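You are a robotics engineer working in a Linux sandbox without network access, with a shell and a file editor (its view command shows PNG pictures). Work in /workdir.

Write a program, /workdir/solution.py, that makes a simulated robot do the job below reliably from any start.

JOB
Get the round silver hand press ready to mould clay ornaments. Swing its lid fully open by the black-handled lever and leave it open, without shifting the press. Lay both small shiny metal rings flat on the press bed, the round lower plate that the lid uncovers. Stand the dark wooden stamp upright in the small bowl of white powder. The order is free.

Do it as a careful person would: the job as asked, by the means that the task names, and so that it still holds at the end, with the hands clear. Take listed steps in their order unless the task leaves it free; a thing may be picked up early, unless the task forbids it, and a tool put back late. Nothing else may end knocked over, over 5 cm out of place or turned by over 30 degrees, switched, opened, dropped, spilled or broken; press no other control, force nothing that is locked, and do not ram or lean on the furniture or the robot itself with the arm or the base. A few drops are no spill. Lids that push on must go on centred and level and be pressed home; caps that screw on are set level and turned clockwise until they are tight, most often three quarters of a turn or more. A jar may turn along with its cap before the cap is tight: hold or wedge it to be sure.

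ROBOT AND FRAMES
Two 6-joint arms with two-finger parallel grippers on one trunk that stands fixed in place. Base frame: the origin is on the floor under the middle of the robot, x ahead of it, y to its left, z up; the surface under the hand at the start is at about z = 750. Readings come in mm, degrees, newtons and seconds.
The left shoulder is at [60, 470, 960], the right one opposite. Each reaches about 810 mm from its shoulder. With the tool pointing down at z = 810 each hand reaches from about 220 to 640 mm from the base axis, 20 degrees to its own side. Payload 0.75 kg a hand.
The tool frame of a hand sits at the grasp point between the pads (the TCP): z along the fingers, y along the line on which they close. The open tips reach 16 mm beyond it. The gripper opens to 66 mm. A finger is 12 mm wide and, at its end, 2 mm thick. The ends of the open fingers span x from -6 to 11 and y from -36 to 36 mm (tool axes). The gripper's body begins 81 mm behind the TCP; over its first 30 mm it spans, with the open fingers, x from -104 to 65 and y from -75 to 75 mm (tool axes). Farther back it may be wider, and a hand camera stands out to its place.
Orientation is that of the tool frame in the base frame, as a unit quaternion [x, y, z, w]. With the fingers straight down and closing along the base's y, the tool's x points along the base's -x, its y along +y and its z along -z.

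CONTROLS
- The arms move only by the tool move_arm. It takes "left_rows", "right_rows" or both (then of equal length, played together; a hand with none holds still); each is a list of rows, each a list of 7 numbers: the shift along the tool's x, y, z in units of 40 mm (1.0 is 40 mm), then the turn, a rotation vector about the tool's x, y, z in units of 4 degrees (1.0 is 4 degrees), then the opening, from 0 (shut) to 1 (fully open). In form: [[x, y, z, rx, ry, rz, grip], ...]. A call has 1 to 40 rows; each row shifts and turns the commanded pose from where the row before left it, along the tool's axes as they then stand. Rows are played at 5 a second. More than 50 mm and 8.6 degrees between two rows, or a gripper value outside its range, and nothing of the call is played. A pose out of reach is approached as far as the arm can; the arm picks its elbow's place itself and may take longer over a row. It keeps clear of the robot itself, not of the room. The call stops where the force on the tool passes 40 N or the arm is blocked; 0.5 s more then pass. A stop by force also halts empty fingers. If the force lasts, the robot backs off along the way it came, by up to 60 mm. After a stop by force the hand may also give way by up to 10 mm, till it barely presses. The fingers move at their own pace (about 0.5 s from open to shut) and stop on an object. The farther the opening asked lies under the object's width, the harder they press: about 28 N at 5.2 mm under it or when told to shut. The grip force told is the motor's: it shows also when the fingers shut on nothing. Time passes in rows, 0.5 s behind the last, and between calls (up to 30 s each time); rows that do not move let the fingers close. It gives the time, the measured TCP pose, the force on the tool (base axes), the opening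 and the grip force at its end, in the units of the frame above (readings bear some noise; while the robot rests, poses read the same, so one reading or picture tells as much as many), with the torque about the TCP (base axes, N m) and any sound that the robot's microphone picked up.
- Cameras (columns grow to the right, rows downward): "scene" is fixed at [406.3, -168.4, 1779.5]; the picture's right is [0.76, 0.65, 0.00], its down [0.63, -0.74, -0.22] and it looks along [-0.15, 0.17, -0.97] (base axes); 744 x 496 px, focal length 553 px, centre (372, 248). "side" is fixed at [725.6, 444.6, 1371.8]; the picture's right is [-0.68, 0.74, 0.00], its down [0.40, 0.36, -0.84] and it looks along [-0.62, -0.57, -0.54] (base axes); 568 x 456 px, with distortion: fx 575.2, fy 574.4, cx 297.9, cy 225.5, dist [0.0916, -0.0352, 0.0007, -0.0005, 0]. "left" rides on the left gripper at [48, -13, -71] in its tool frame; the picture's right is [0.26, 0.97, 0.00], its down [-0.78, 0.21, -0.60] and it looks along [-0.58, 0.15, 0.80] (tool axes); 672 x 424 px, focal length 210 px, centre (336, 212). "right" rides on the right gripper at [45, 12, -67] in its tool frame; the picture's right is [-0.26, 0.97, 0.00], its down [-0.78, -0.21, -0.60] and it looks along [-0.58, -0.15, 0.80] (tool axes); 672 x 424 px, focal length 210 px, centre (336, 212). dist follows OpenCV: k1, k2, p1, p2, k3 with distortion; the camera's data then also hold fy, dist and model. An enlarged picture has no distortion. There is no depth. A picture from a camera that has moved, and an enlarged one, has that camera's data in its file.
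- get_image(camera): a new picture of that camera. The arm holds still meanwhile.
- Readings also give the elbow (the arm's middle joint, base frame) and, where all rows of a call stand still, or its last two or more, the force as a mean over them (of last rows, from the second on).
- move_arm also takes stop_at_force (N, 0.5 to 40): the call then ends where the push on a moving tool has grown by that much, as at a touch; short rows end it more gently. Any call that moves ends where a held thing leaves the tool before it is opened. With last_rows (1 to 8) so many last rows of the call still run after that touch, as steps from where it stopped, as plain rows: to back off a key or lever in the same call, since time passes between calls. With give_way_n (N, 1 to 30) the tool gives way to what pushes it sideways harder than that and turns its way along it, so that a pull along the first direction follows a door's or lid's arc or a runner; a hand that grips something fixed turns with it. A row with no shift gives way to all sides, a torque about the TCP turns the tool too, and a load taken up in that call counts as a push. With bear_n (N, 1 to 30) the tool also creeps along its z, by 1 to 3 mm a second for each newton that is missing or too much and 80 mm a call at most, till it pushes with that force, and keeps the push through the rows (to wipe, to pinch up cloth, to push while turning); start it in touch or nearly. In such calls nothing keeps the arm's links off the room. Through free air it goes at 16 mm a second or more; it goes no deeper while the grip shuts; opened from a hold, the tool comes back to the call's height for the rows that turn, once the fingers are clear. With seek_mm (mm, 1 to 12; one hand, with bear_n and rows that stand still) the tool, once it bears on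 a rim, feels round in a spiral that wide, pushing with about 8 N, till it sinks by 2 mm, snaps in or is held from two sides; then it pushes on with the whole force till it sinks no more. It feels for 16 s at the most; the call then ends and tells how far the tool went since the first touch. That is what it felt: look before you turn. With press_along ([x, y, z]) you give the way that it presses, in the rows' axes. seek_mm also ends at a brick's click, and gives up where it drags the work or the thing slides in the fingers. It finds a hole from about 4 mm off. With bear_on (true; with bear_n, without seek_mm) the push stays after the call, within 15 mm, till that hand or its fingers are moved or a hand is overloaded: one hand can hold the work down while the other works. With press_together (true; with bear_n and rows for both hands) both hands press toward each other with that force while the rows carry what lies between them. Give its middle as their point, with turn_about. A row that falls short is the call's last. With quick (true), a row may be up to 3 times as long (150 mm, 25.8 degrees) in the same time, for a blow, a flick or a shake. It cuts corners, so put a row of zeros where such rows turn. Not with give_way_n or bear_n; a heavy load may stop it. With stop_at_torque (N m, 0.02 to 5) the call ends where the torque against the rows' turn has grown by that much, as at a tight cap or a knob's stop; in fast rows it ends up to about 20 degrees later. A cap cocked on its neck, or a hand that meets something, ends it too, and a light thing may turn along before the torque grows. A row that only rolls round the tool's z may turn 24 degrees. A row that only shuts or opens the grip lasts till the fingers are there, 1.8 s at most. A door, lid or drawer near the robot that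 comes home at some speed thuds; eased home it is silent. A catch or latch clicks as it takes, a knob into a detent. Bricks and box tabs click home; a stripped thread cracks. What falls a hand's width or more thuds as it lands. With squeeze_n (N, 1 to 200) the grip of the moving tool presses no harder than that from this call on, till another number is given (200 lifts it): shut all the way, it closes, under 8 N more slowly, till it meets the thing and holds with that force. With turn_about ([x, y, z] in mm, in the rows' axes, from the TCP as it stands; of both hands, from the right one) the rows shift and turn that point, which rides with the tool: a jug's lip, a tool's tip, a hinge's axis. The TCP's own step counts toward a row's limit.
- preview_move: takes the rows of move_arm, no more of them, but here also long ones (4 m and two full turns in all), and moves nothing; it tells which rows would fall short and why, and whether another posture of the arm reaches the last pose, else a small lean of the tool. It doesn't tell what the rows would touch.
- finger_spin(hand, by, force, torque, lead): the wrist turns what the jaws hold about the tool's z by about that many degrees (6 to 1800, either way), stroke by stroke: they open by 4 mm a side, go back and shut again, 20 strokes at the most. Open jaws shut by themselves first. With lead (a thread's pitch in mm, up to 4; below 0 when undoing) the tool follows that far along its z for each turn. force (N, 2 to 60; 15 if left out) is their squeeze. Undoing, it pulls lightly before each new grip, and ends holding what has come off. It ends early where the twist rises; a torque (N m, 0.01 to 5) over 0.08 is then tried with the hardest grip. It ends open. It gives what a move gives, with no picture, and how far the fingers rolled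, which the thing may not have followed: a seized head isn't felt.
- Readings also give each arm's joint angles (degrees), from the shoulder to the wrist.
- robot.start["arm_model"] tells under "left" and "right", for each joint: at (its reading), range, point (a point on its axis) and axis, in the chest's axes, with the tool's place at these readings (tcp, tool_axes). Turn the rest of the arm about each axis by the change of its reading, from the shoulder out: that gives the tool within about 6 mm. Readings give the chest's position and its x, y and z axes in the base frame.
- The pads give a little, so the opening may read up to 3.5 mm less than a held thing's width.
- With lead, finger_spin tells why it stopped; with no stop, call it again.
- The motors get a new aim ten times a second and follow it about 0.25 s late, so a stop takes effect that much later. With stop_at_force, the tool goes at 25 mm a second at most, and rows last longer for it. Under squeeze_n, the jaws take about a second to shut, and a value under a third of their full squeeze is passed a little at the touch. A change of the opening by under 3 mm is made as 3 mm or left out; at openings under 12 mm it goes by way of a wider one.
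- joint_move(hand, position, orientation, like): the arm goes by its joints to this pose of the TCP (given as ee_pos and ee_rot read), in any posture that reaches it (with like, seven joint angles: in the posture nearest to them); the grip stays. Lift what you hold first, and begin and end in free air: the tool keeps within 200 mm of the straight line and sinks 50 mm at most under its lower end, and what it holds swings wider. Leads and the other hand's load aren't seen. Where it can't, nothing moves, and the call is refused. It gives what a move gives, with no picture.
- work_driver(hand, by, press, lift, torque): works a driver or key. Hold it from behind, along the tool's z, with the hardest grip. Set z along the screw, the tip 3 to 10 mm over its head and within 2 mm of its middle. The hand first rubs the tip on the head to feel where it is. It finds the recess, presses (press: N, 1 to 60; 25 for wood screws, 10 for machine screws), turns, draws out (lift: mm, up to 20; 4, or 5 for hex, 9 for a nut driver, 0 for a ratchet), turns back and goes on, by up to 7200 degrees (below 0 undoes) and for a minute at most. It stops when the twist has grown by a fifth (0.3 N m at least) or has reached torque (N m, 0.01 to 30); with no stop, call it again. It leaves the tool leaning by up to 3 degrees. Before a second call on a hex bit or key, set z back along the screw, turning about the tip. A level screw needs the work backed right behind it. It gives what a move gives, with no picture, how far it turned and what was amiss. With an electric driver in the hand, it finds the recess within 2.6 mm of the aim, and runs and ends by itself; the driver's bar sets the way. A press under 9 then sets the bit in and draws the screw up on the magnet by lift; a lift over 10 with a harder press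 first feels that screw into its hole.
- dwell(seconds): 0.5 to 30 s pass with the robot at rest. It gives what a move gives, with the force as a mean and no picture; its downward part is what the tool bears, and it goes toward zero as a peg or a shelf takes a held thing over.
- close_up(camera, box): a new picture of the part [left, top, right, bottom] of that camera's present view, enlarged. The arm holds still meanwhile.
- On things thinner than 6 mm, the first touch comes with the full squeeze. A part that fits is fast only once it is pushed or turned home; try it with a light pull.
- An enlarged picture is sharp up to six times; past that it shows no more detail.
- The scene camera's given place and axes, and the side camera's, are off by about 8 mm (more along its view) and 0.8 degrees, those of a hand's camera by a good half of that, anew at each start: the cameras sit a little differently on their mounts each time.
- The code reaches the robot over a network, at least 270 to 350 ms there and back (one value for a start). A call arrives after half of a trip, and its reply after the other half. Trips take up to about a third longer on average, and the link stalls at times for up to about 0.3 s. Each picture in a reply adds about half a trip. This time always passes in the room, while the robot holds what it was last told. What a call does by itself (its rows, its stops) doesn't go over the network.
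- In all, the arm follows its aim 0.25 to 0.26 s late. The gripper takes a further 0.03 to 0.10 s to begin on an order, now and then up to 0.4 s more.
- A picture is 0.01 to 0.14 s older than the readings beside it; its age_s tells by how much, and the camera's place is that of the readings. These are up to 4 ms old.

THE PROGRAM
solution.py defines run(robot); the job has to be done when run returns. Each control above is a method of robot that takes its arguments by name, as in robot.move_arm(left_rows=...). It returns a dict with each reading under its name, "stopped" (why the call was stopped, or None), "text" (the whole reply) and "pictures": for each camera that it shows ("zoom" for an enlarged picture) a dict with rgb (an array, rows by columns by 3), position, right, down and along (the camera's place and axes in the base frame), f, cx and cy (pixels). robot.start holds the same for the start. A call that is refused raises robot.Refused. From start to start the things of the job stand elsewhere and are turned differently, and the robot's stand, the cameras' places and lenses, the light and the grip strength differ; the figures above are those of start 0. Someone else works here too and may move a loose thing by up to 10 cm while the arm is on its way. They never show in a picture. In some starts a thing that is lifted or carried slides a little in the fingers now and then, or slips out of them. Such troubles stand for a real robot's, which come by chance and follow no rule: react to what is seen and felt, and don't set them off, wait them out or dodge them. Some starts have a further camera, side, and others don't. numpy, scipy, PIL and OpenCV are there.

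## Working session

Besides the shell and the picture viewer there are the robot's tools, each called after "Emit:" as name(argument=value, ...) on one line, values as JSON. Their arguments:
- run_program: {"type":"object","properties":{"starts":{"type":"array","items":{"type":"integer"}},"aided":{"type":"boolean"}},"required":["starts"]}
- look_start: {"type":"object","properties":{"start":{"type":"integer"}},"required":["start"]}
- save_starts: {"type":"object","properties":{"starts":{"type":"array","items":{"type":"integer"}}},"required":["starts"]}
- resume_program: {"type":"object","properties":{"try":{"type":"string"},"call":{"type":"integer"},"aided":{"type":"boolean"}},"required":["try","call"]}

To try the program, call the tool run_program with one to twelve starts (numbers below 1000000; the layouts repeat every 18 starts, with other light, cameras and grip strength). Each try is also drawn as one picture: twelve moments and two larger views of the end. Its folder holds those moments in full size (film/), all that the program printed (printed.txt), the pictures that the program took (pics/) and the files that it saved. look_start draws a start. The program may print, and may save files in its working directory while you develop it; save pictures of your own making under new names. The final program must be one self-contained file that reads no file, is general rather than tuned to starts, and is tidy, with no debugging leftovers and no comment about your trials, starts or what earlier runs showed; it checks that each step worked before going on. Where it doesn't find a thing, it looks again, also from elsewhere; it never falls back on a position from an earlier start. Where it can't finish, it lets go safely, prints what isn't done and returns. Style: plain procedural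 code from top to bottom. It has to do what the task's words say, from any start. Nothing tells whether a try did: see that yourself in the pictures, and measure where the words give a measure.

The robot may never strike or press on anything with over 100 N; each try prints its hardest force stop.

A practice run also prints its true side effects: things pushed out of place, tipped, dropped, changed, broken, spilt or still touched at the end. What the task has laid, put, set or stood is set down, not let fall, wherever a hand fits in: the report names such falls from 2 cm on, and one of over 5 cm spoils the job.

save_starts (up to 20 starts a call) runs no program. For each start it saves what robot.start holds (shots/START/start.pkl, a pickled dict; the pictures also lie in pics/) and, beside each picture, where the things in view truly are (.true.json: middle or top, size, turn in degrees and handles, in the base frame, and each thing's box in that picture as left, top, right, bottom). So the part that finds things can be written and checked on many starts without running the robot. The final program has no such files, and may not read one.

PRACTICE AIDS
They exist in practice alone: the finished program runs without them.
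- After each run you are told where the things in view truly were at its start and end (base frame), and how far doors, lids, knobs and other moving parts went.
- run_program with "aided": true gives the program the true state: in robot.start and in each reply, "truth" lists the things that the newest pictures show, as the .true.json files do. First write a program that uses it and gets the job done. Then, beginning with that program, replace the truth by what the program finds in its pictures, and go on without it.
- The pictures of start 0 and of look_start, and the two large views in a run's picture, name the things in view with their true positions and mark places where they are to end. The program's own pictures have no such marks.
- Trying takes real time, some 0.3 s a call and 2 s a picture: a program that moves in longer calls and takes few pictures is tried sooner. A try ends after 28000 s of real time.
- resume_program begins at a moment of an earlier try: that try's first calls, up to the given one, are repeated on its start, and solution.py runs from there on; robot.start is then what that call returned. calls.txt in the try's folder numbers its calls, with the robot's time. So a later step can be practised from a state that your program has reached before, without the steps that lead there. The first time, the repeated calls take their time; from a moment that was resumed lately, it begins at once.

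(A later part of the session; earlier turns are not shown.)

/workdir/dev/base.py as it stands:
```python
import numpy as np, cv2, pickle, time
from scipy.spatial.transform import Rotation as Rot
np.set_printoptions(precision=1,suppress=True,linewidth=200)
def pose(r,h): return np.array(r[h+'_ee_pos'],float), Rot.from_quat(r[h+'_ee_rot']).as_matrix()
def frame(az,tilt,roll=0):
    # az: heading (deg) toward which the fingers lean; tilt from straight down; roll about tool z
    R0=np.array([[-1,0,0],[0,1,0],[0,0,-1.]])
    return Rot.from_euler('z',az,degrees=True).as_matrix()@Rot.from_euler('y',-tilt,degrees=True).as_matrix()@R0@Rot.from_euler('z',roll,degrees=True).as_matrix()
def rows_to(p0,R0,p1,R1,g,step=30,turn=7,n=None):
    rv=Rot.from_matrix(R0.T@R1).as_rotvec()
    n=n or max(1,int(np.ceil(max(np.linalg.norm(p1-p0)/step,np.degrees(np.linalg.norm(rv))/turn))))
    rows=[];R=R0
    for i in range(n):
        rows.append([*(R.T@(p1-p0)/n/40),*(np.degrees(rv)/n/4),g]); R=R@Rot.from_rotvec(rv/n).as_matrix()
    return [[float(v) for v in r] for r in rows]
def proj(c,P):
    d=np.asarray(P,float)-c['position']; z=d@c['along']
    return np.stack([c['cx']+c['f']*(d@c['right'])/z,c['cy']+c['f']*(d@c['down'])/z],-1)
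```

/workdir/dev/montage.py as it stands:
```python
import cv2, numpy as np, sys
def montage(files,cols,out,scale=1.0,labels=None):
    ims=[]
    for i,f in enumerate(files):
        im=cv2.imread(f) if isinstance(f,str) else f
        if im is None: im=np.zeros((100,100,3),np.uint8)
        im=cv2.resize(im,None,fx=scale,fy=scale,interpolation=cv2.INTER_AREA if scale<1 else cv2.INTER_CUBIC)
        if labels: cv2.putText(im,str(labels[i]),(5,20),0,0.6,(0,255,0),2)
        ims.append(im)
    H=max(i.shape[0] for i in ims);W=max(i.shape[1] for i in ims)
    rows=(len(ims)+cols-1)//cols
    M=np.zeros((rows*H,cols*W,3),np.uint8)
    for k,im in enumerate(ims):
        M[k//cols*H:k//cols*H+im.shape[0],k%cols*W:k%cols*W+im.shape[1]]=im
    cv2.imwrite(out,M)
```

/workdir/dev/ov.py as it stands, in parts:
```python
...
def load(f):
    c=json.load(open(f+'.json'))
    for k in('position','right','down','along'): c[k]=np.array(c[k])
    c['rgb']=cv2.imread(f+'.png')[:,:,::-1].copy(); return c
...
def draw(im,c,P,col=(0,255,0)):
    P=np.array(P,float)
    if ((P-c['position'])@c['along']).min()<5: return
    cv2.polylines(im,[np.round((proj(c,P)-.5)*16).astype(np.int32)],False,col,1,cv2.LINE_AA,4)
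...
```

Emit:
run_program(starts=[2,3], aided=true)

```text
start 2: the program ran to its end; ended at 34 s after 32 calls; force stops 0; side effects: none; picture: runs/003_start2/film.png
truly, at the start (base frame, mm): press lid middle [410.0, 78.0, 786.0], turned to -0.0 degrees (shut 0.0, open 105.0); small ring form middle [242.0, 56.0, 762.0], turned -17.0 degrees; press bed top [410.0, 90.0, 771.0], turned 0.0 degrees; middle ring form middle [252.0, -26.0, 762.0], turned -104.0 degrees; flower clay stamp middle [323.0, -180.0, 773.0], turned -33.0 degrees; chalk bowl top [316.0, -291.0, 754.0], turned 47.0 degrees; hand press middle [410.0, 62.0, 771.0], turned 0.0 degrees; chalk powder bowl middle [316.0, -291.0, 768.0], turned 47.0 degrees
truly, at the end (base frame, mm): press lid middle [410.0, 78.0, 786.0], turned to -0.0 degrees (shut 0.0, open 105.0); small ring form middle [242.0, 56.0, 762.0], turned -17.0 degrees; press bed top [410.0, 90.0, 771.0], turned 0.0 degrees; middle ring form middle [252.0, -26.0, 762.0], turned -104.0 degrees; flower clay stamp middle [323.0, -180.0, 773.0], turned -33.0 degrees; chalk bowl top [316.0, -291.0, 754.0], turned 47.0 degrees; chalk powder bowl middle [316.0, -291.0, 768.0], turned 47.0 degrees; hand press middle [410.0, 62.0, 771.0], turned 0.0 degrees; wheel head middle [630.0, -425.0, 815.0], turned to 0.0 degrees (shut 0.0, open 360.0); banding wheel middle [630.0, -425.0, 773.0], turned -90.0 degrees; socket switch middle [300.0, 733.0, 1022.0], turned to 8.0 degrees (shut -8.0, open 8.0); small steel bowl middle [618.0, 498.0, 768.0], turned -90.0 degrees; string lights plug middle [300.0, 735.0, 1110.0], turned 0.0 degrees; wide steel plate middle [671.0, 226.0, 759.0], turned -90.0 degrees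; small clay slab middle [680.0, 206.0, 774.0]; large clay slab middle [682.0, 224.0, 761.0]
truly, parts that move: press lid turns from 0 (shut) to 105 (open) degrees: -0 at the start, -0 to -0 on the way, -0 at the end; socket switch turns from -8 (shut) to 8 (open) degrees: 8 at the start, 8 to 8 on the way, 8 at the end; wheel head turns from 0 (shut) to 360 (open) degrees: 0 at the start, 0 to 0 on the way, 0 at the end; right table drawer slides from 0 (shut) to 320 (open) mm: 0 at the start, 0 to 0 on the way, 0 at the end
left cmd [ 330.  330. 1000.] err [ 1.3 -2.5 -2.9] [-0.1  0.8  0. ] F [12.5, -7.1, 1.6] op 66.1 0.0 None t 2.8
right cmd [ 350. -500. 1000.] err [-2.8  3.5 -1.1] [1.1 0.3 0. ] F [-10.4, 2.2, -3.1] op 66.1 0.1 None t 6.5
left cmd [ 330.  330. 1000.] err [ 1.6 -1.3 -2.9] [-0.2  0.7  0. ] F [12.3, -7.5, 2.9] op 66.1 0.0 None t 8.0
left cmd [ 330.  330. 1000.] err [ 1.6 -1.3 -2.9] [-0.2  0.7  0. ] F [10.0, -5.5, 1.3] op 50.2 0.2 None t 10.8
left cmd [ 330.  330. 1000.] err [ 1.6 -1.3 -2.9] [-0.2  0.7  0. ] F [10.2, -6.4, 1.7] op 33.1 0.0 None t 13.5
left cmd [ 330.  330. 1000.] err [ 1.6 -1.3 -2.9] [-0.2  0.7  0. ] F [9.8, -4.6, 1.7] op 17.1 0.0 None t 16.3
left cmd [ 330.  330. 1000.] err [ 1.6 -1.3 -2.9] [-0.2  0.7  0. ] F [9.2, -5.4, 1.5] op 0.0 25.5 None t 18.9
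right cmd [ 350. -500. 1000.] err [-2.2  2.8 -1.3] [ 0.9  0.2 -0.2] F [-8.8, 1.5, -1.5] op 66.1 0.1 None t 21.6
right cmd [ 350. -500. 1000.] err [-2.2  2.5 -2.1] [ 1.1  0.3 -0.2] F [-10.7, 2.3, -4.3] op 50.2 0.0 None t 24.3
right cmd [ 350. -500. 1000.] err [-2.2  2.3 -2.1] [ 1.1  0.3 -0.2] F [-6.9, 1.8, -0.8] op 33.1 0.0 None t 27.1
right cmd [ 350. -500. 1000.] err [-2.3  2.1 -2.1] [ 1.1  0.3 -0.2] F [-6.2, 2.6, -2.3] op 17.1 0.0 None t 29.8
right cmd [ 350. -500. 1000.] err [-2.3  2.  -2.1] [ 1.1  0.3 -0.2] F [-5.6, 1.7, -0.8] op 0.0 26.3 None t 32.6

start 3: the program ran to its end; ended at 31 s after 32 calls; force stops 0; side effects: none; picture: runs/003_start3/film.png
truly, at the start (base frame, mm): press lid middle [460.0, -22.0, 786.0], turned to -0.0 degrees (shut 0.0, open 105.0); small ring form middle [305.0, 2.0, 762.0], turned -110.0 degrees; press bed top [460.0, -10.0, 771.0], turned 0.0 degrees; middle ring form middle [318.0, -125.0, 762.0], turned -6.0 degrees; flower clay stamp middle [289.0, -231.0, 773.0], turned 66.0 degrees; chalk bowl top [395.0, -379.0, 754.0], turned 74.0 degrees; chalk powder bowl middle [395.0, -379.0, 768.0], turned 74.0 degrees; hand press middle [460.0, -38.0, 771.0], turned 0.0 degrees
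truly, at the end (base frame, mm): press lid middle [460.0, -22.0, 786.0], turned to -0.0 degrees (shut 0.0, open 105.0); small ring form middle [305.0, 2.0, 762.0], turned -110.0 degrees; press bed top [460.0, -10.0, 771.0], turned 0.0 degrees; middle ring form middle [318.0, -125.0, 762.0], turned -6.0 degrees; flower clay stamp middle [289.0, -231.0, 773.0], turned 66.0 degrees; chalk bowl top [395.0, -379.0, 754.0], turned 74.0 degrees; chalk powder bowl middle [395.0, -379.0, 768.0], turned 74.0 degrees; right table drawer middle [470.0, -510.0, 646.0], slid to 0.0 (shut 0.0, open 320.0); wheel head middle [680.0, -525.0, 815.0], turned to 0.0 degrees (shut 0.0, open 360.0); left table drawer middle [470.0, 190.0, 646.0], slid to 0.0 (shut 0.0, open 320.0); banding wheel middle [680.0, -525.0, 773.0], turned -90.0 degrees; small steel bowl middle [668.0, 398.0, 768.0], turned -90.0 degrees; hand press middle [460.0, -38.0, 771.0], turned 0.0 degrees
truly, parts that move: press lid turns from 0 (shut) to 105 (open) degrees: -0 at the start, -0 to -0 on the way, -0 at the end; left table drawer slides from 0 (shut) to 320 (open) mm: 0 at the start, 0 to 0 on the way, 0 at the end; right table drawer slides from 0 (shut) to 320 (open) mm: 0 at the start, 0 to 0 on the way, 0 at the end; wheel head turns from 0 (shut) to 360 (open) degrees: 0 at the start, 0 to 0 on the way, 0 at the end
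left cmd [ 330.  330. 1000.] err [-0.5 -2.1 -4.3] [-0.3  0.9 -0.1] F [12.5, -7.0, 2.9] op 66.1 0.1 None t 3.0
right cmd [ 350. -500. 1000.] err [0.7 0.8 4.8] [ 0.7 -0.6  0.2] F [0.6, 0.1, 5.7] op 66.1 0.0 None t 5.8
left cmd [ 330.  330. 1000.] err [-0.6 -0.5 -5.3] [-0.3  0.9 -0.1] F [12.7, -7.2, 1.2] op 66.1 0.1 None t 7.3
left cmd [ 330.  330. 1000.] err [-0.7 -0.7 -5.3] [-0.4  0.9 -0.1] F [10.1, -7.2, 0.6] op 50.0 0.0 None t 9.9
left cmd [ 330.  330. 1000.] err [-0.7 -0.4 -5.2] [-0.4  0.9 -0.2] F [9.5, -7.0, 0.7] op 32.9 0.0 None t 12.6
left cmd [ 330.  330. 1000.] err [-0.6 -0.2 -5.1] [-0.4  0.8 -0.2] F [13.2, -5.2, 3.0] op 17.1 0.1 None t 15.0
left cmd [ 330.  330. 1000.] err [-0.8  0.  -5.1] [-0.4  0.9 -0.2] F [4.8, -1.8, -3.9] op 0.0 22.9 None t 17.5
right cmd [ 350. -500. 1000.] err [ 0.8 -0.2  4. ] [ 0.7 -0.5 -0.1] F [0.9, 0.2, 6.6] op 66.1 0.0 None t 19.9
right cmd [ 350. -500. 1000.] err [ 0.7 -1.3  4.1] [ 0.4 -0.5  0.1] F [1.6, 0.6, 6.6] op 50.0 0.2 None t 22.5
right cmd [ 350. -500. 1000.] err [ 0.6 -0.7  2.9] [ 0.5 -0.5  0.1] F [4.6, -0.2, 6.4] op 32.9 0.1 None t 25.1
right cmd [ 350. -500. 1000.] err [ 0.6 -1.2  2.9] [ 0.5 -0.5  0.1] F [2.5, 0.0, 5.9] op 17.1 0.0 None t 27.4
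right cmd [ 350. -500. 1000.] err [ 0.6 -1.2  2.9] [ 0.5 -0.5  0.1] F [-2.1, 0.0, 2.4] op 0.0 22.9 None t 29.9
```

```bash
cd /workdir; ls runs/003_start2 runs/003_start2/pics | tr '\n' ' '; python3 -c "
import sys; sys.path.insert(0,'dev')
from montage import *
import pickle
L=pickle.load(open('runs/003_start2/fingers.pkl','rb'))
ims=[c['rgb'][:,:,::-1].copy() for h,r,c in L]
g=lambda im:(255*(im/255.)**.55).astype('uint8')
montage([g(ims[i]) for i in (10,11,14,15,18,19)],2,'dev/m1.png',1.45)
"
```

```text
runs/003_start2: calls.txt film film.png fingers.pkl pics printed.txt solution.py  runs/003_start2/pics: 000_left.json 000_left.png 000_right.json 000_right.png 000_scene.json 000_scene.png 000_side.json 000_side.png 005_left.json 005_left.png 006_zoom.json 006_zoom.png 008_left.json 008_left.png 009_zoom.json 009_zoom.png 012_left.json 012_left.png 013_zoom.json 013_zoom.png 015_left.json 015_left.png 016_zoom.json 016_zoom.png 019_left.json 019_left.png 020_zoom.json 020_zoom.png 022_right.json 022_right.png 023_zoom.json 023_zoom.png 026_right.json 026_right.png 027_zoom.json 027_zoom.png 029_right.json 029_right.png 030_zoom.json 030_zoom.png 033_right.json 033_right.png 034_zoom.json 034_zoom.png 036_right.json 036_right.png 037_zoom.json 037_zoom.png 
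```

View /workdir/dev/m1.png

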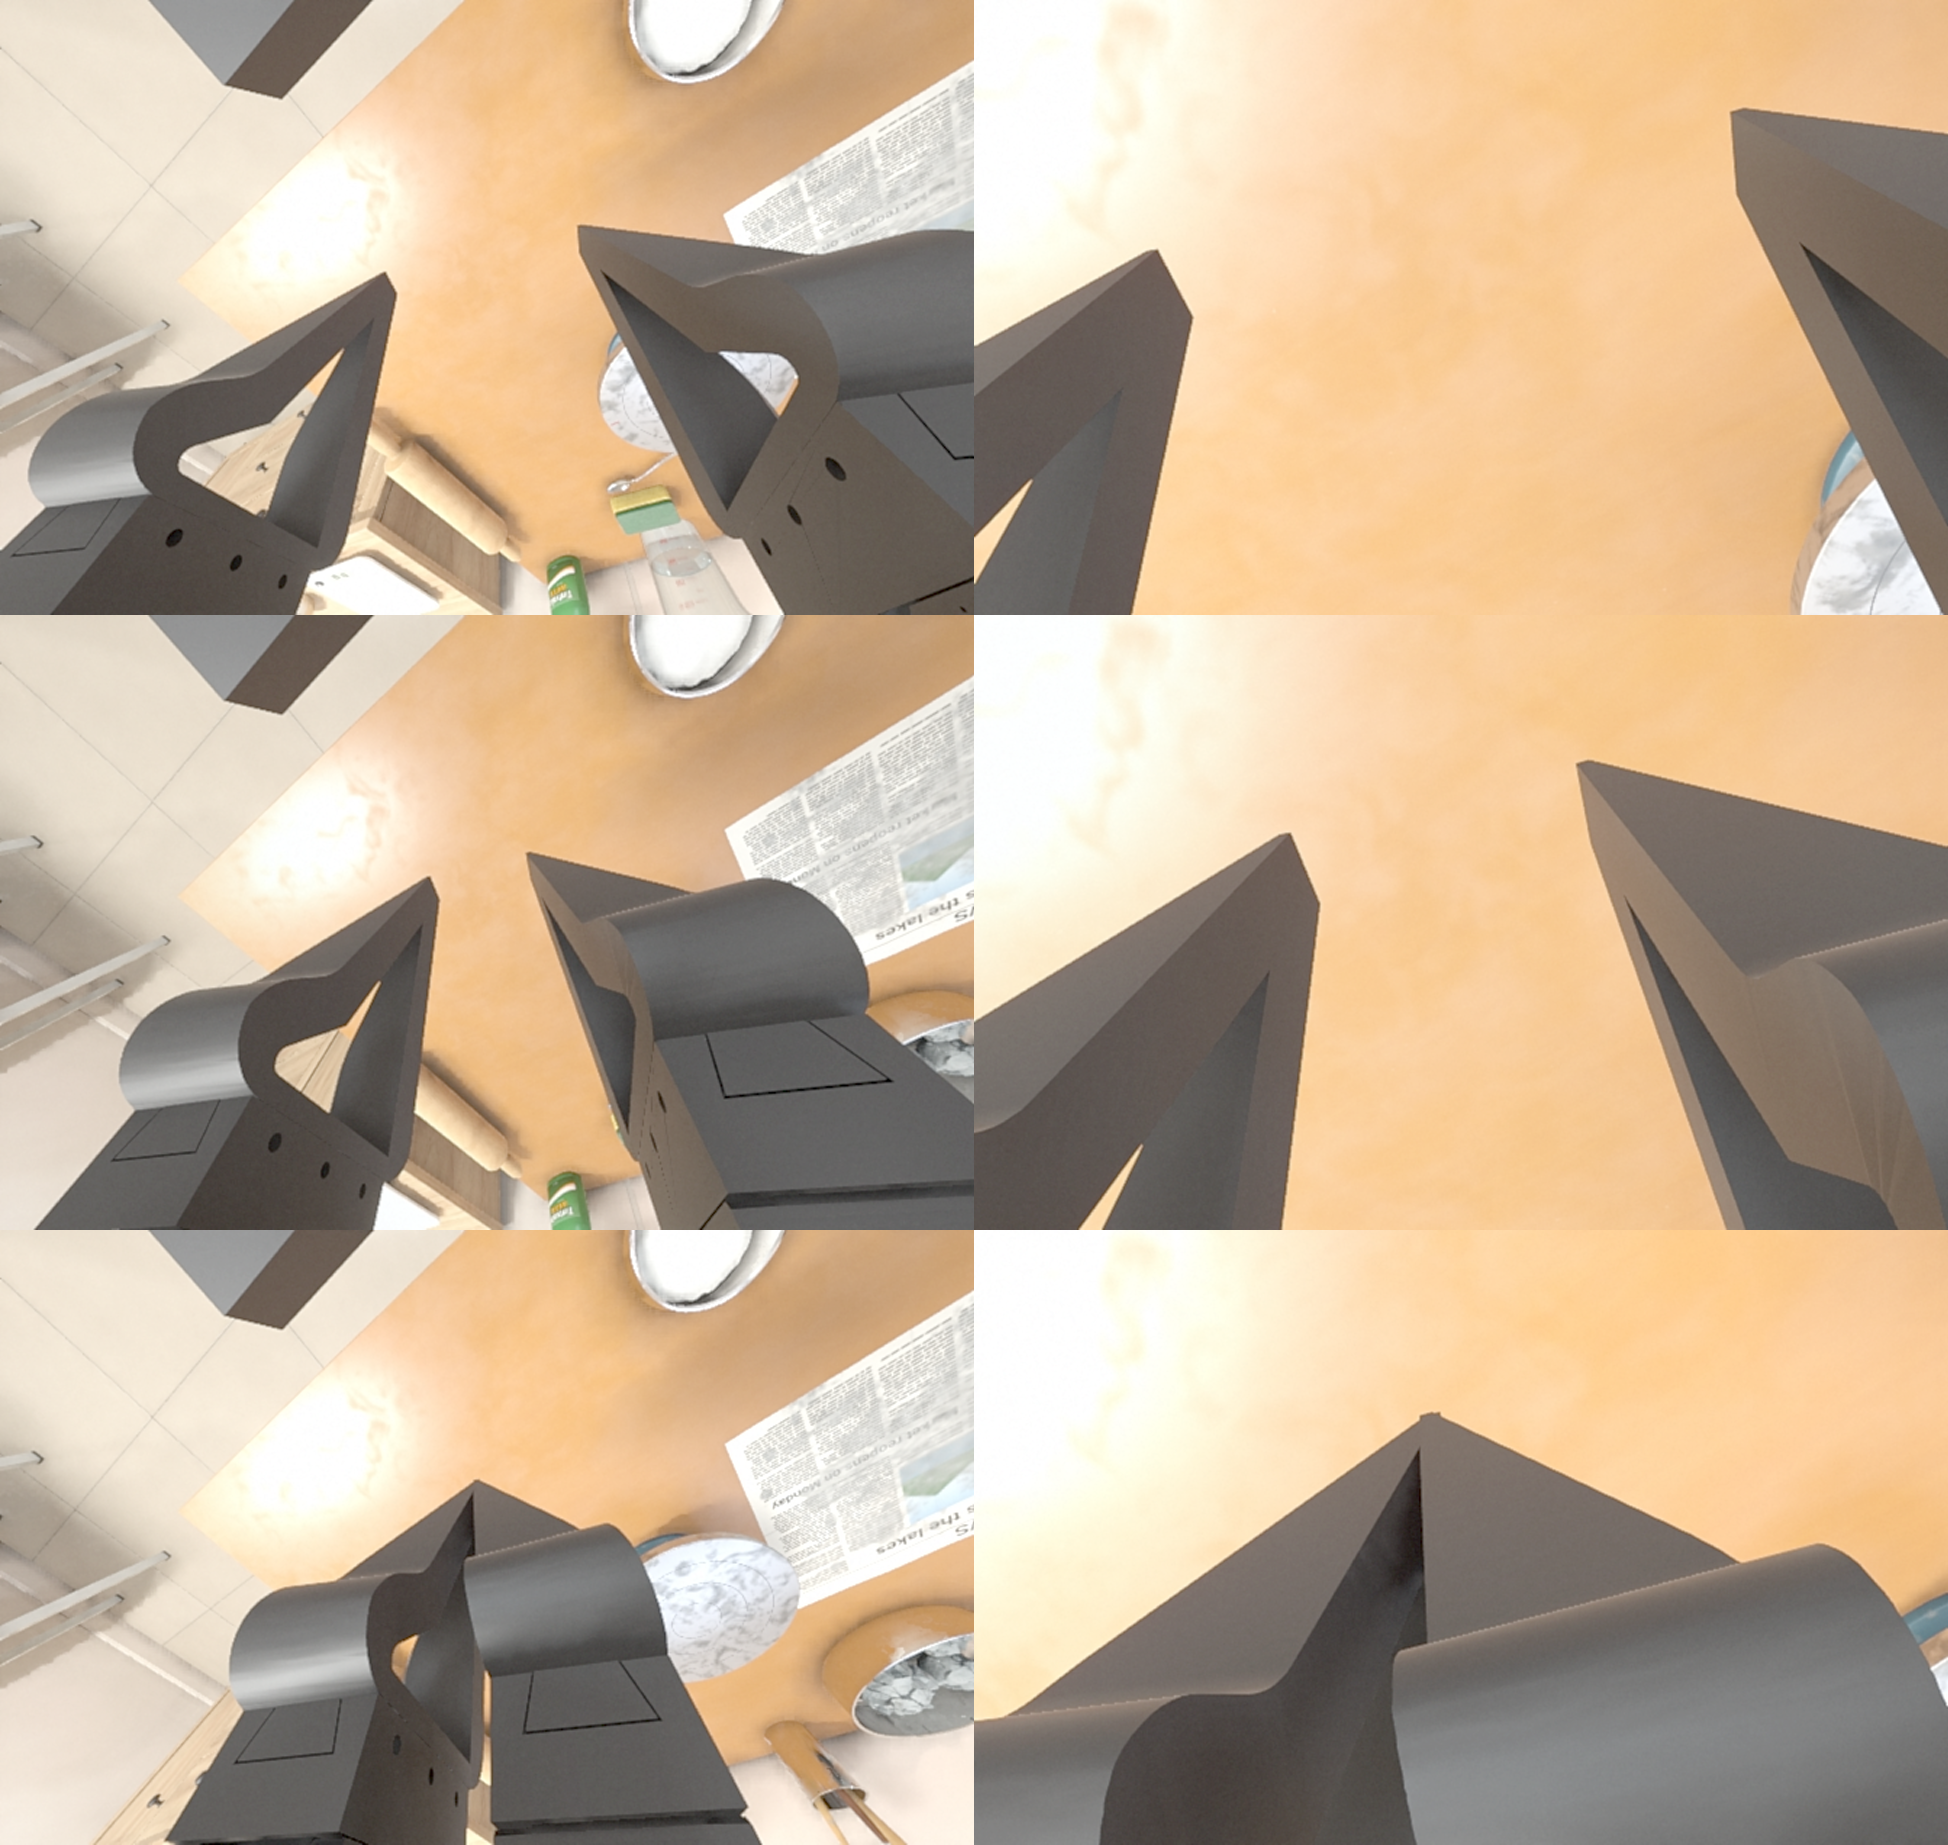

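```bash
cd /workdir; cat > dev/fingerfit.py <<'E'
import sys; sys.path.insert(0,'dev')
from ov import *
from scipy import ndimage as ndi
from scipy.optimize import least_squares
def toolcam(c,r,h):
    p,R=pose(r,h); d=dict(c); d['position']=R.T@(c['position']-p)
    for k in('right','down','along'): d[k]=R.T@c[k]
    return d
def outline(m,g,s):
    xo,yo,xa,za,ya,xb,zb,xi=m
    return np.array([[xo,s*(g+yo),-14],[xa,s*(g+ya),za],[xa,s*g,za],[xb,s*g,zb],[xi,s*g,-30]])
def pts(m,g):
    P=[];D=[]
    for s in(-1,1):
        o=outline(m,g,s)
        for a,b,n in((0,1,20),(2,3,8),(3,4,24)):
            t=np.linspace(.08,.92,n)[:,None]; P.append(o[a]+t*(o[b]-o[a])); D.append(np.tile(-s*(o[b]-o[a]),(n,1)))
    return np.vstack(P),np.vstack(D)
def mv(c,x):
    d=dict(c); d['position']=c['position']+x[:3]; R=Rot.from_rotvec(np.radians(x[3:6])).as_matrix()
    for k in('right','down','along'): d[k]=R@c[k]
    return d
def snap(c,P,D,reach):
    L=ndi.gaussian_filter(np.log(c['rgb'].astype(float).max(2)+30),.7)
    u=proj(c,P); t=proj(c,P+1e-3*D)-u; t/=np.linalg.norm(t,axis=1)[:,None]; n=np.stack([t[:,1],-t[:,0]],1)
    o=np.arange(-reach,reach+.01,.25); q=u[:,None]+o[None,:,None]*n[:,None]-.5
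    v=ndi.map_coordinates(np.exp(L),[q[...,1],q[...,0]],order=1,mode='nearest'); g=np.gradient(ndi.gaussian_filter1d(v,2,axis=1),axis=1)
    k=g.argmax(1); ok=(g.max(1)>1.5)&(u>3).all(1)&(u<np.array(L.shape[::-1])-3).all(1)
    return u+o[k][:,None]*n,n,ok
m0=np.array([12,14,6,16,1,-6,16,-6.])
if __name__=='__main__':
    V=[]
    for k,run in enumerate(('003_start2','003_start3')):
        for h,r,c in pickle.load(open(f'runs/{run}/fingers.pkl','rb')):
            if r[h+'_opening']>45: V.append((2*k+(h=='right'),r[h+'_opening']/2,toolcam(c,r,h)))
    X=np.zeros((4,6)); m=m0.copy()
    for reach in(25,20,12,8,5,3,2,2):
        S=[snap(mv(c,X[i]),*pts(m,g),reach*c['f']/210) for i,g,c in V]
        def res(z):
            m=z[:8];X=z[8:].reshape(4,6); out=[(m-m0)/[20,20,3,.01,1,3,3,20],(X/[8,8,8,.4,.4,.4]).ravel()]
            for (i,g,c),(q,n,ok) in zip(V,S):
                out.append((((proj(mv(c,X[i]),pts(m,g)[0])-q)*n).sum(1)*ok)*210/c['f']*2)
            return np.concatenate(out)
        r=least_squares(res,np.r_[m,X.ravel()],loss='cauchy',f_scale=max(1,reach/3)); m=r.x[:8];X=r.x[8:].reshape(4,6)
        print(reach,np.round(m,2).tolist(),np.median(abs(r.fun))/2)
    print(np.round(X,2).tolist())
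    ims=[]
    for i,g,c in V:
        im=(255*(c['rgb'][:,:,::-1]/255.)**.55).astype('uint8').copy()
        for s in(-1,1): draw(im,mv(c,X[i]),outline(m,g,s))
        ims.append(im)
    montage(ims,4,'dev/m1.png',.75)
E
python3 dev/fingerfit.py
```

```text
25 [13.66, 8.79, 4.77, 16.0, 3.9, -4.66, 12.2, -11.04] 0.4189495688952821
20 [12.94, 9.84, 5.04, 16.0, 2.21, -4.74, 15.51, -11.15] 0.30206616155448135
12 [12.91, 10.3, 5.1, 16.0, 2.36, -4.77, 16.25, -11.34] 0.2508725131792068
8 [12.81, 10.6, 5.08, 16.0, 2.47, -4.77, 16.26, -11.33] 0.243547989928671
5 [12.77, 10.65, 5.04, 16.0, 2.57, -4.71, 16.28, -11.55] 0.2330369034276008
3 [12.65, 10.89, 5.08, 16.0, 2.55, -4.65, 16.31, -11.78] 0.21224772901121963
2 [12.63, 10.94, 5.08, 16.0, 2.51, -4.65, 16.26, -11.77] 0.24005536429670246
2 [12.64, 10.93, 5.08, 16.0, 2.56, -4.65, 16.28, -11.76] 0.2400510629779955
[[-0.96, 2.26, -6.99, 2.84, -0.16, 1.06], [1.04, -3.03, -7.35, -2.22, 0.04, -1.42], [2.05, 5.18, -6.54, 1.18, -0.12, 0.83], [-4.09, -2.97, 3.66, -1.93, 0.68, -1.32]]
```

View /workdir/dev/m1.png

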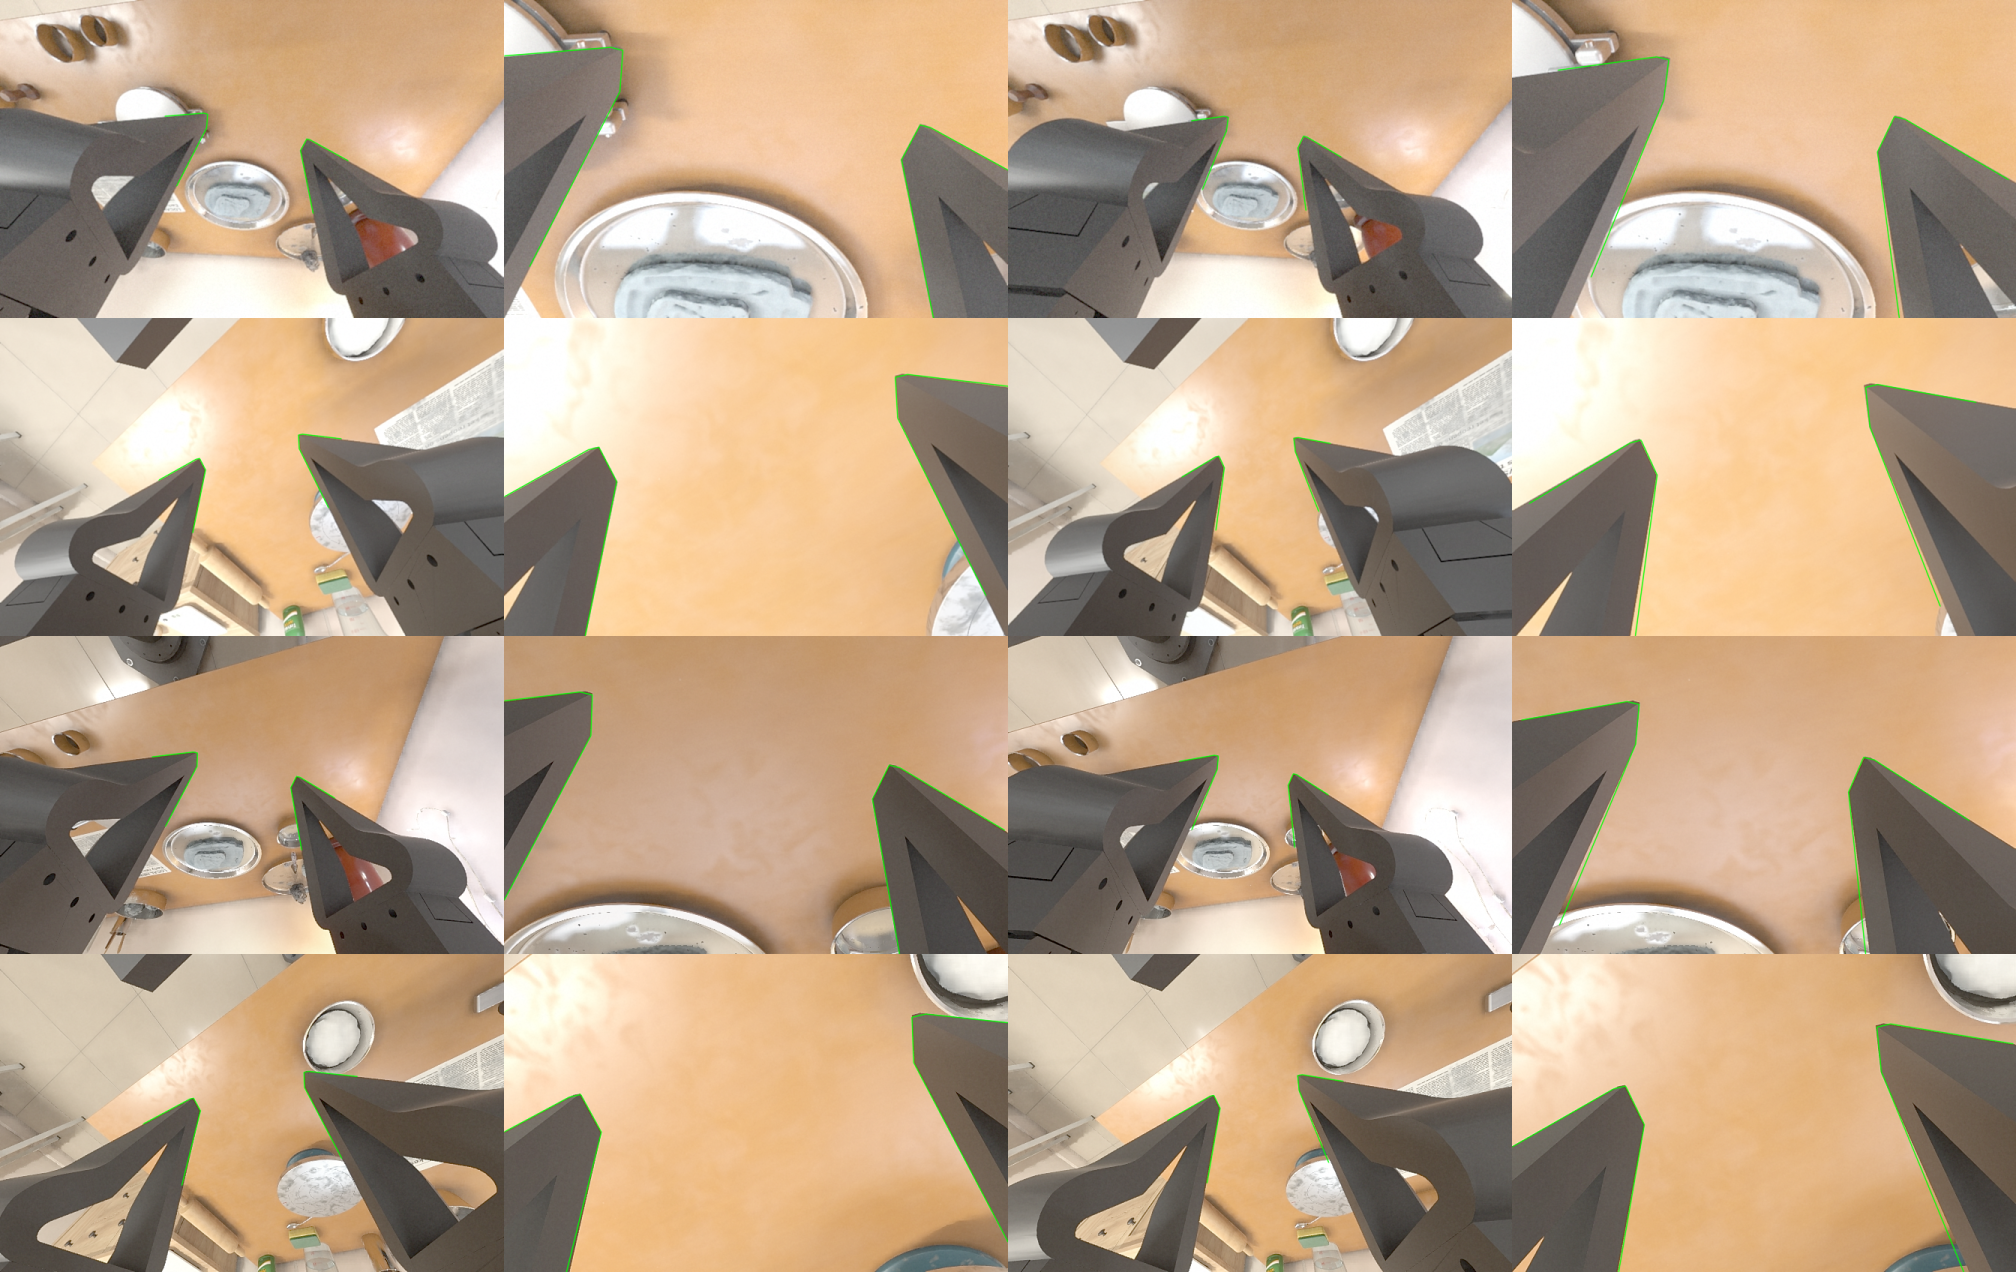

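```bash
cd /workdir; cat > dev/fingerfit2.py <<'E'
import sys; sys.path.insert(0,'dev')
import fingerfit as F
from fingerfit import *
from scipy.sparse import lil_matrix
def outline(m,g,s):
    xo,yo,xa,za,ya,xb,zb,xi,y0,yb,yi,k=m
    g=33+(g-33)*k
    return np.array([[xo,s*(g+yo),-14],[xa,s*(g+ya),za],[xa,s*(g+y0),za],[xb,s*(g+yb),zb],[xi,s*(g+yi),-30]])
F.outline=outline
m0=np.array([12.6,11,5,16,2,-5,16,-11.,0,0,0,1]); NM=len(m0)
V=[];X=[]
for k,run in enumerate(('003_start2','003_start3')):
    for h,r,c in pickle.load(open(f'runs/{run}/fingers.pkl','rb')):
        if r[h+'_opening']>30: V.append((2*k+(h=='right'),r[h+'_opening']/2,toolcam(c,r,h)))
X=[[-1,2,-7,0,0,0],[1,-3,-7,0,0,0],[2,5,-6,0,0,0],[-4,-3,3,0,0,0]]
def coarse(c,m):
    P,D=pts(m,33); L=ndi.gaussian_filter(np.minimum(c['rgb'].max(2),130).astype(float),2)
    rng=np.random.default_rng(0); mu=np.zeros(3); C=np.diag([7,6,9.])**2
    u=proj(c,P); t=proj(c,P+1e-3*D)-u; t/=np.linalg.norm(t,axis=1)[:,None]; n=np.stack([t[:,1],-t[:,0]],1)
    for it in range(8):
        xs=rng.multivariate_normal(mu,C,4000 if it==0 else 600); u=proj(c,P[None]-xs[:,None])-.5
        f=lambda q:ndi.map_coordinates(L,[q[...,1],q[...,0]],order=1,mode='nearest')
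        s=(f(u+3*n)-f(u-3*n)).mean(1); e=xs[np.argsort(-s)[:30]]; mu=e.mean(0); C=np.cov(e.T)*1.5
    return mu
for i in range(18):
    s=pickle.load(open(f'shots/{i}/start.pkl','rb'))
    for h in('left','right'):
        c=toolcam(s['pictures'][h],s,h); V.append((len(X),33,c)); X.append([*coarse(c,m0),0,0,0])
X=np.array(X,float); m=m0.copy(); NC=len(X)
for reach in(8,6,5,3,2,2):
    S=[snap(mv(c,X[i]),*pts(m,g),reach*c['f']/210) for i,g,c in V]
    def res(z):
        m=z[:NM];X=z[NM:].reshape(NC,6); out=[(m-m0)/[20,20,3,3,1,3,3,20,3,3,5,.1],(X/[8,8,8,.4,.4,.4]).ravel()]
        for (i,g,c),(q,n,ok) in zip(V,S):
            e=(((proj(mv(c,X[i]),pts(m,g)[0])-q)*n).sum(1)*ok)*210/c['f']/(reach/5)
            out.append(np.sign(e)*np.sqrt(np.log1p(e*e)))
        return np.concatenate(out)
    J=lil_matrix((NM+NC*6+104*len(V),NM+NC*6)); J[:,:NM]=1; J.setdiag(1)
    for k,(i,g,c) in enumerate(V): J[NM+NC*6+104*k:NM+NC*6+104*k+104,NM+6*i:NM+6*i+6]=1
    r=least_squares(res,np.r_[m,X.ravel()],jac_sparsity=J,max_nfev=25,x_scale='jac'); m=r.x[:NM];X=r.x[NM:].reshape(NC,6)
    print(reach,np.round(m,2).tolist(),np.median(abs(r.fun))*reach/5,flush=True)
print(X); print(X[4:].mean(0),X[4:].std(0), X[4::2].mean(0),X[5::2].mean(0))
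ims=[]
for i,g,c in V:
    im=(255*(c['rgb'][:,:,::-1]/255.)**.55).astype('uint8').copy()
    for s in(-1,1): draw(im,mv(c,X[i]),outline(m,g,s))
    ims.append(im)
montage(ims[6:12]+ims[24:34],4,'dev/m1.png',.75)
E
time python3 dev/fingerfit2.py
```

```text
8 [13.11, 15.38, 6.62, 17.61, 1.75, -3.76, 17.8, -18.65, 0.55, 0.66, 4.31, 1.04] 0.1506660884515146
6 [12.86, 15.75, 6.54, 17.74, 1.66, -3.56, 17.46, -20.25, 0.64, 0.51, 4.96, 1.01] 0.1367998463120293
5 [12.93, 15.54, 6.54, 17.7, 1.75, -3.43, 17.29, -20.31, 0.55, 0.35, 4.96, 1.01] 0.10685658560191147
3 [12.91, 15.87, 6.46, 17.82, 2.09, -3.43, 17.48, -20.53, 0.53, 0.36, 5.06, 1.01] 0.06681139195056862
2 [12.6, 17.25, 5.86, 19.04, 3.1, -4.17, 18.73, -21.75, 1.15, 1.0, 5.86, 1.03] 0.04718776897899561
2 [12.22, 18.53, 5.34, 20.07, 3.71, -4.92, 19.75, -23.01, 1.83, 1.67, 6.71, 1.05] 0.041750079042130184
[[  0.6  -4.4  -7.2   0.2  -0.   -0.3]
 [  2.6   3.4  -7.8   0.3   0.2  -0.1]
 [  4.8   1.3  -7.1  -0.3  -0.4   0.1]
 [ -2.4   2.5   4.1   0.3   0.6  -0. ]
 [ -7.3   3.2   6.3   0.1   0.    0.2]
 [ 10.7   2.8 -12.2   0.4   0.1   0.1]
 [ -0.7  -2.7   1.9  -0.2  -0.2   0.2]
 [  1.3   0.9  -4.3   0.1  -0.    0.4]
 [  0.5  -4.3  -6.5   0.1  -0.   -0.4]
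 [  2.7   3.3  -6.7   0.3   0.1  -0.2]
 [  4.8   1.3  -6.9  -0.5  -0.3  -0.1]
 [ -2.1   1.7   3.8  -0.1   0.6  -0.3]
 [ -5.7   2.5   1.3  -0.3  -0.4  -0.4]
 [  2.2   3.6  -2.3   0.2   0.4  -0.2]
 [  2.9   0.6  -0.3   0.3   0.1   1.1]
 [  4.7  -3.5  -3.7   0.2   0.2   0. ]
 [  4.6  -1.7  -6.   -0.4  -0.2  -0.3]
 [ -4.9  -3.   -0.7   0.4  -0.5  -0.1]
 [  3.9  -3.2  -0.9  -0.5  -0.2  -0.5]
 [ -4.1   3.2  -6.7   0.2  -0.1   0. ]
 [  0.6  -6.   -2.2   0.1  -0.1  -0.2]
 [  6.2  -3.7  -6.3   0.1   0.2   0.3]
 [  8.2   0.3  -3.3   0.1   0.1  -0.1]
 [ -0.9   0.7   4.3  -0.1  -0.2   0.2]
 [ -0.7  -2.1   2.   -0.3   0.1  -0.3]
 [ -0.9  -2.1  -1.1  -0.3  -0.4   0.2]
 [  1.8   0.8  -4.5  -0.5   0.4   0.3]
 [ -9.4   0.6   7.4   0.2  -0.3   0.2]
 [ -6.3   1.8   6.4  -0.4  -0.3  -0.3]
 [ -2.9  -4.9   1.9   0.3  -0.3   0.5]
 [  1.6  -5.3  -2.   -0.4   0.3  -0. ]
 [ -1.3  -1.4  -4.    0.    0.   -0.4]
 [  7.7  -2.7  -5.3   0.1   0.4  -0.4]
 [  0.4   2.9   0.9   0.2   0.1   0.3]
 [ -3.5   5.1   4.9  -0.   -0.2  -0.1]
 [ -3.1   1.5  -0.2   0.1   0.1   0. ]
 [ -2.6   1.5   1.3  -0.8  -0.2  -0.2]
 [ -4.5  -3.3   0.8  -0.1   0.2  -0.1]
 [ -6.6  -1.7   5.   -0.2  -0.3  -0.2]
 [ -1.7  -4.   -1.9   0.    0.1   0.8]]
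[-0.1 -0.5 -1.1 -0.  -0.   0. ] [4.6 2.9 4.5 0.3 0.3 0.3] [ 0.2 -0.7 -0.5 -0.2 -0.1 -0.1] [-0.4 -0.3 -1.7  0.1  0.   0.1]
real	0m32.555s
user	0m31.103s
sys	0m0.514s
```

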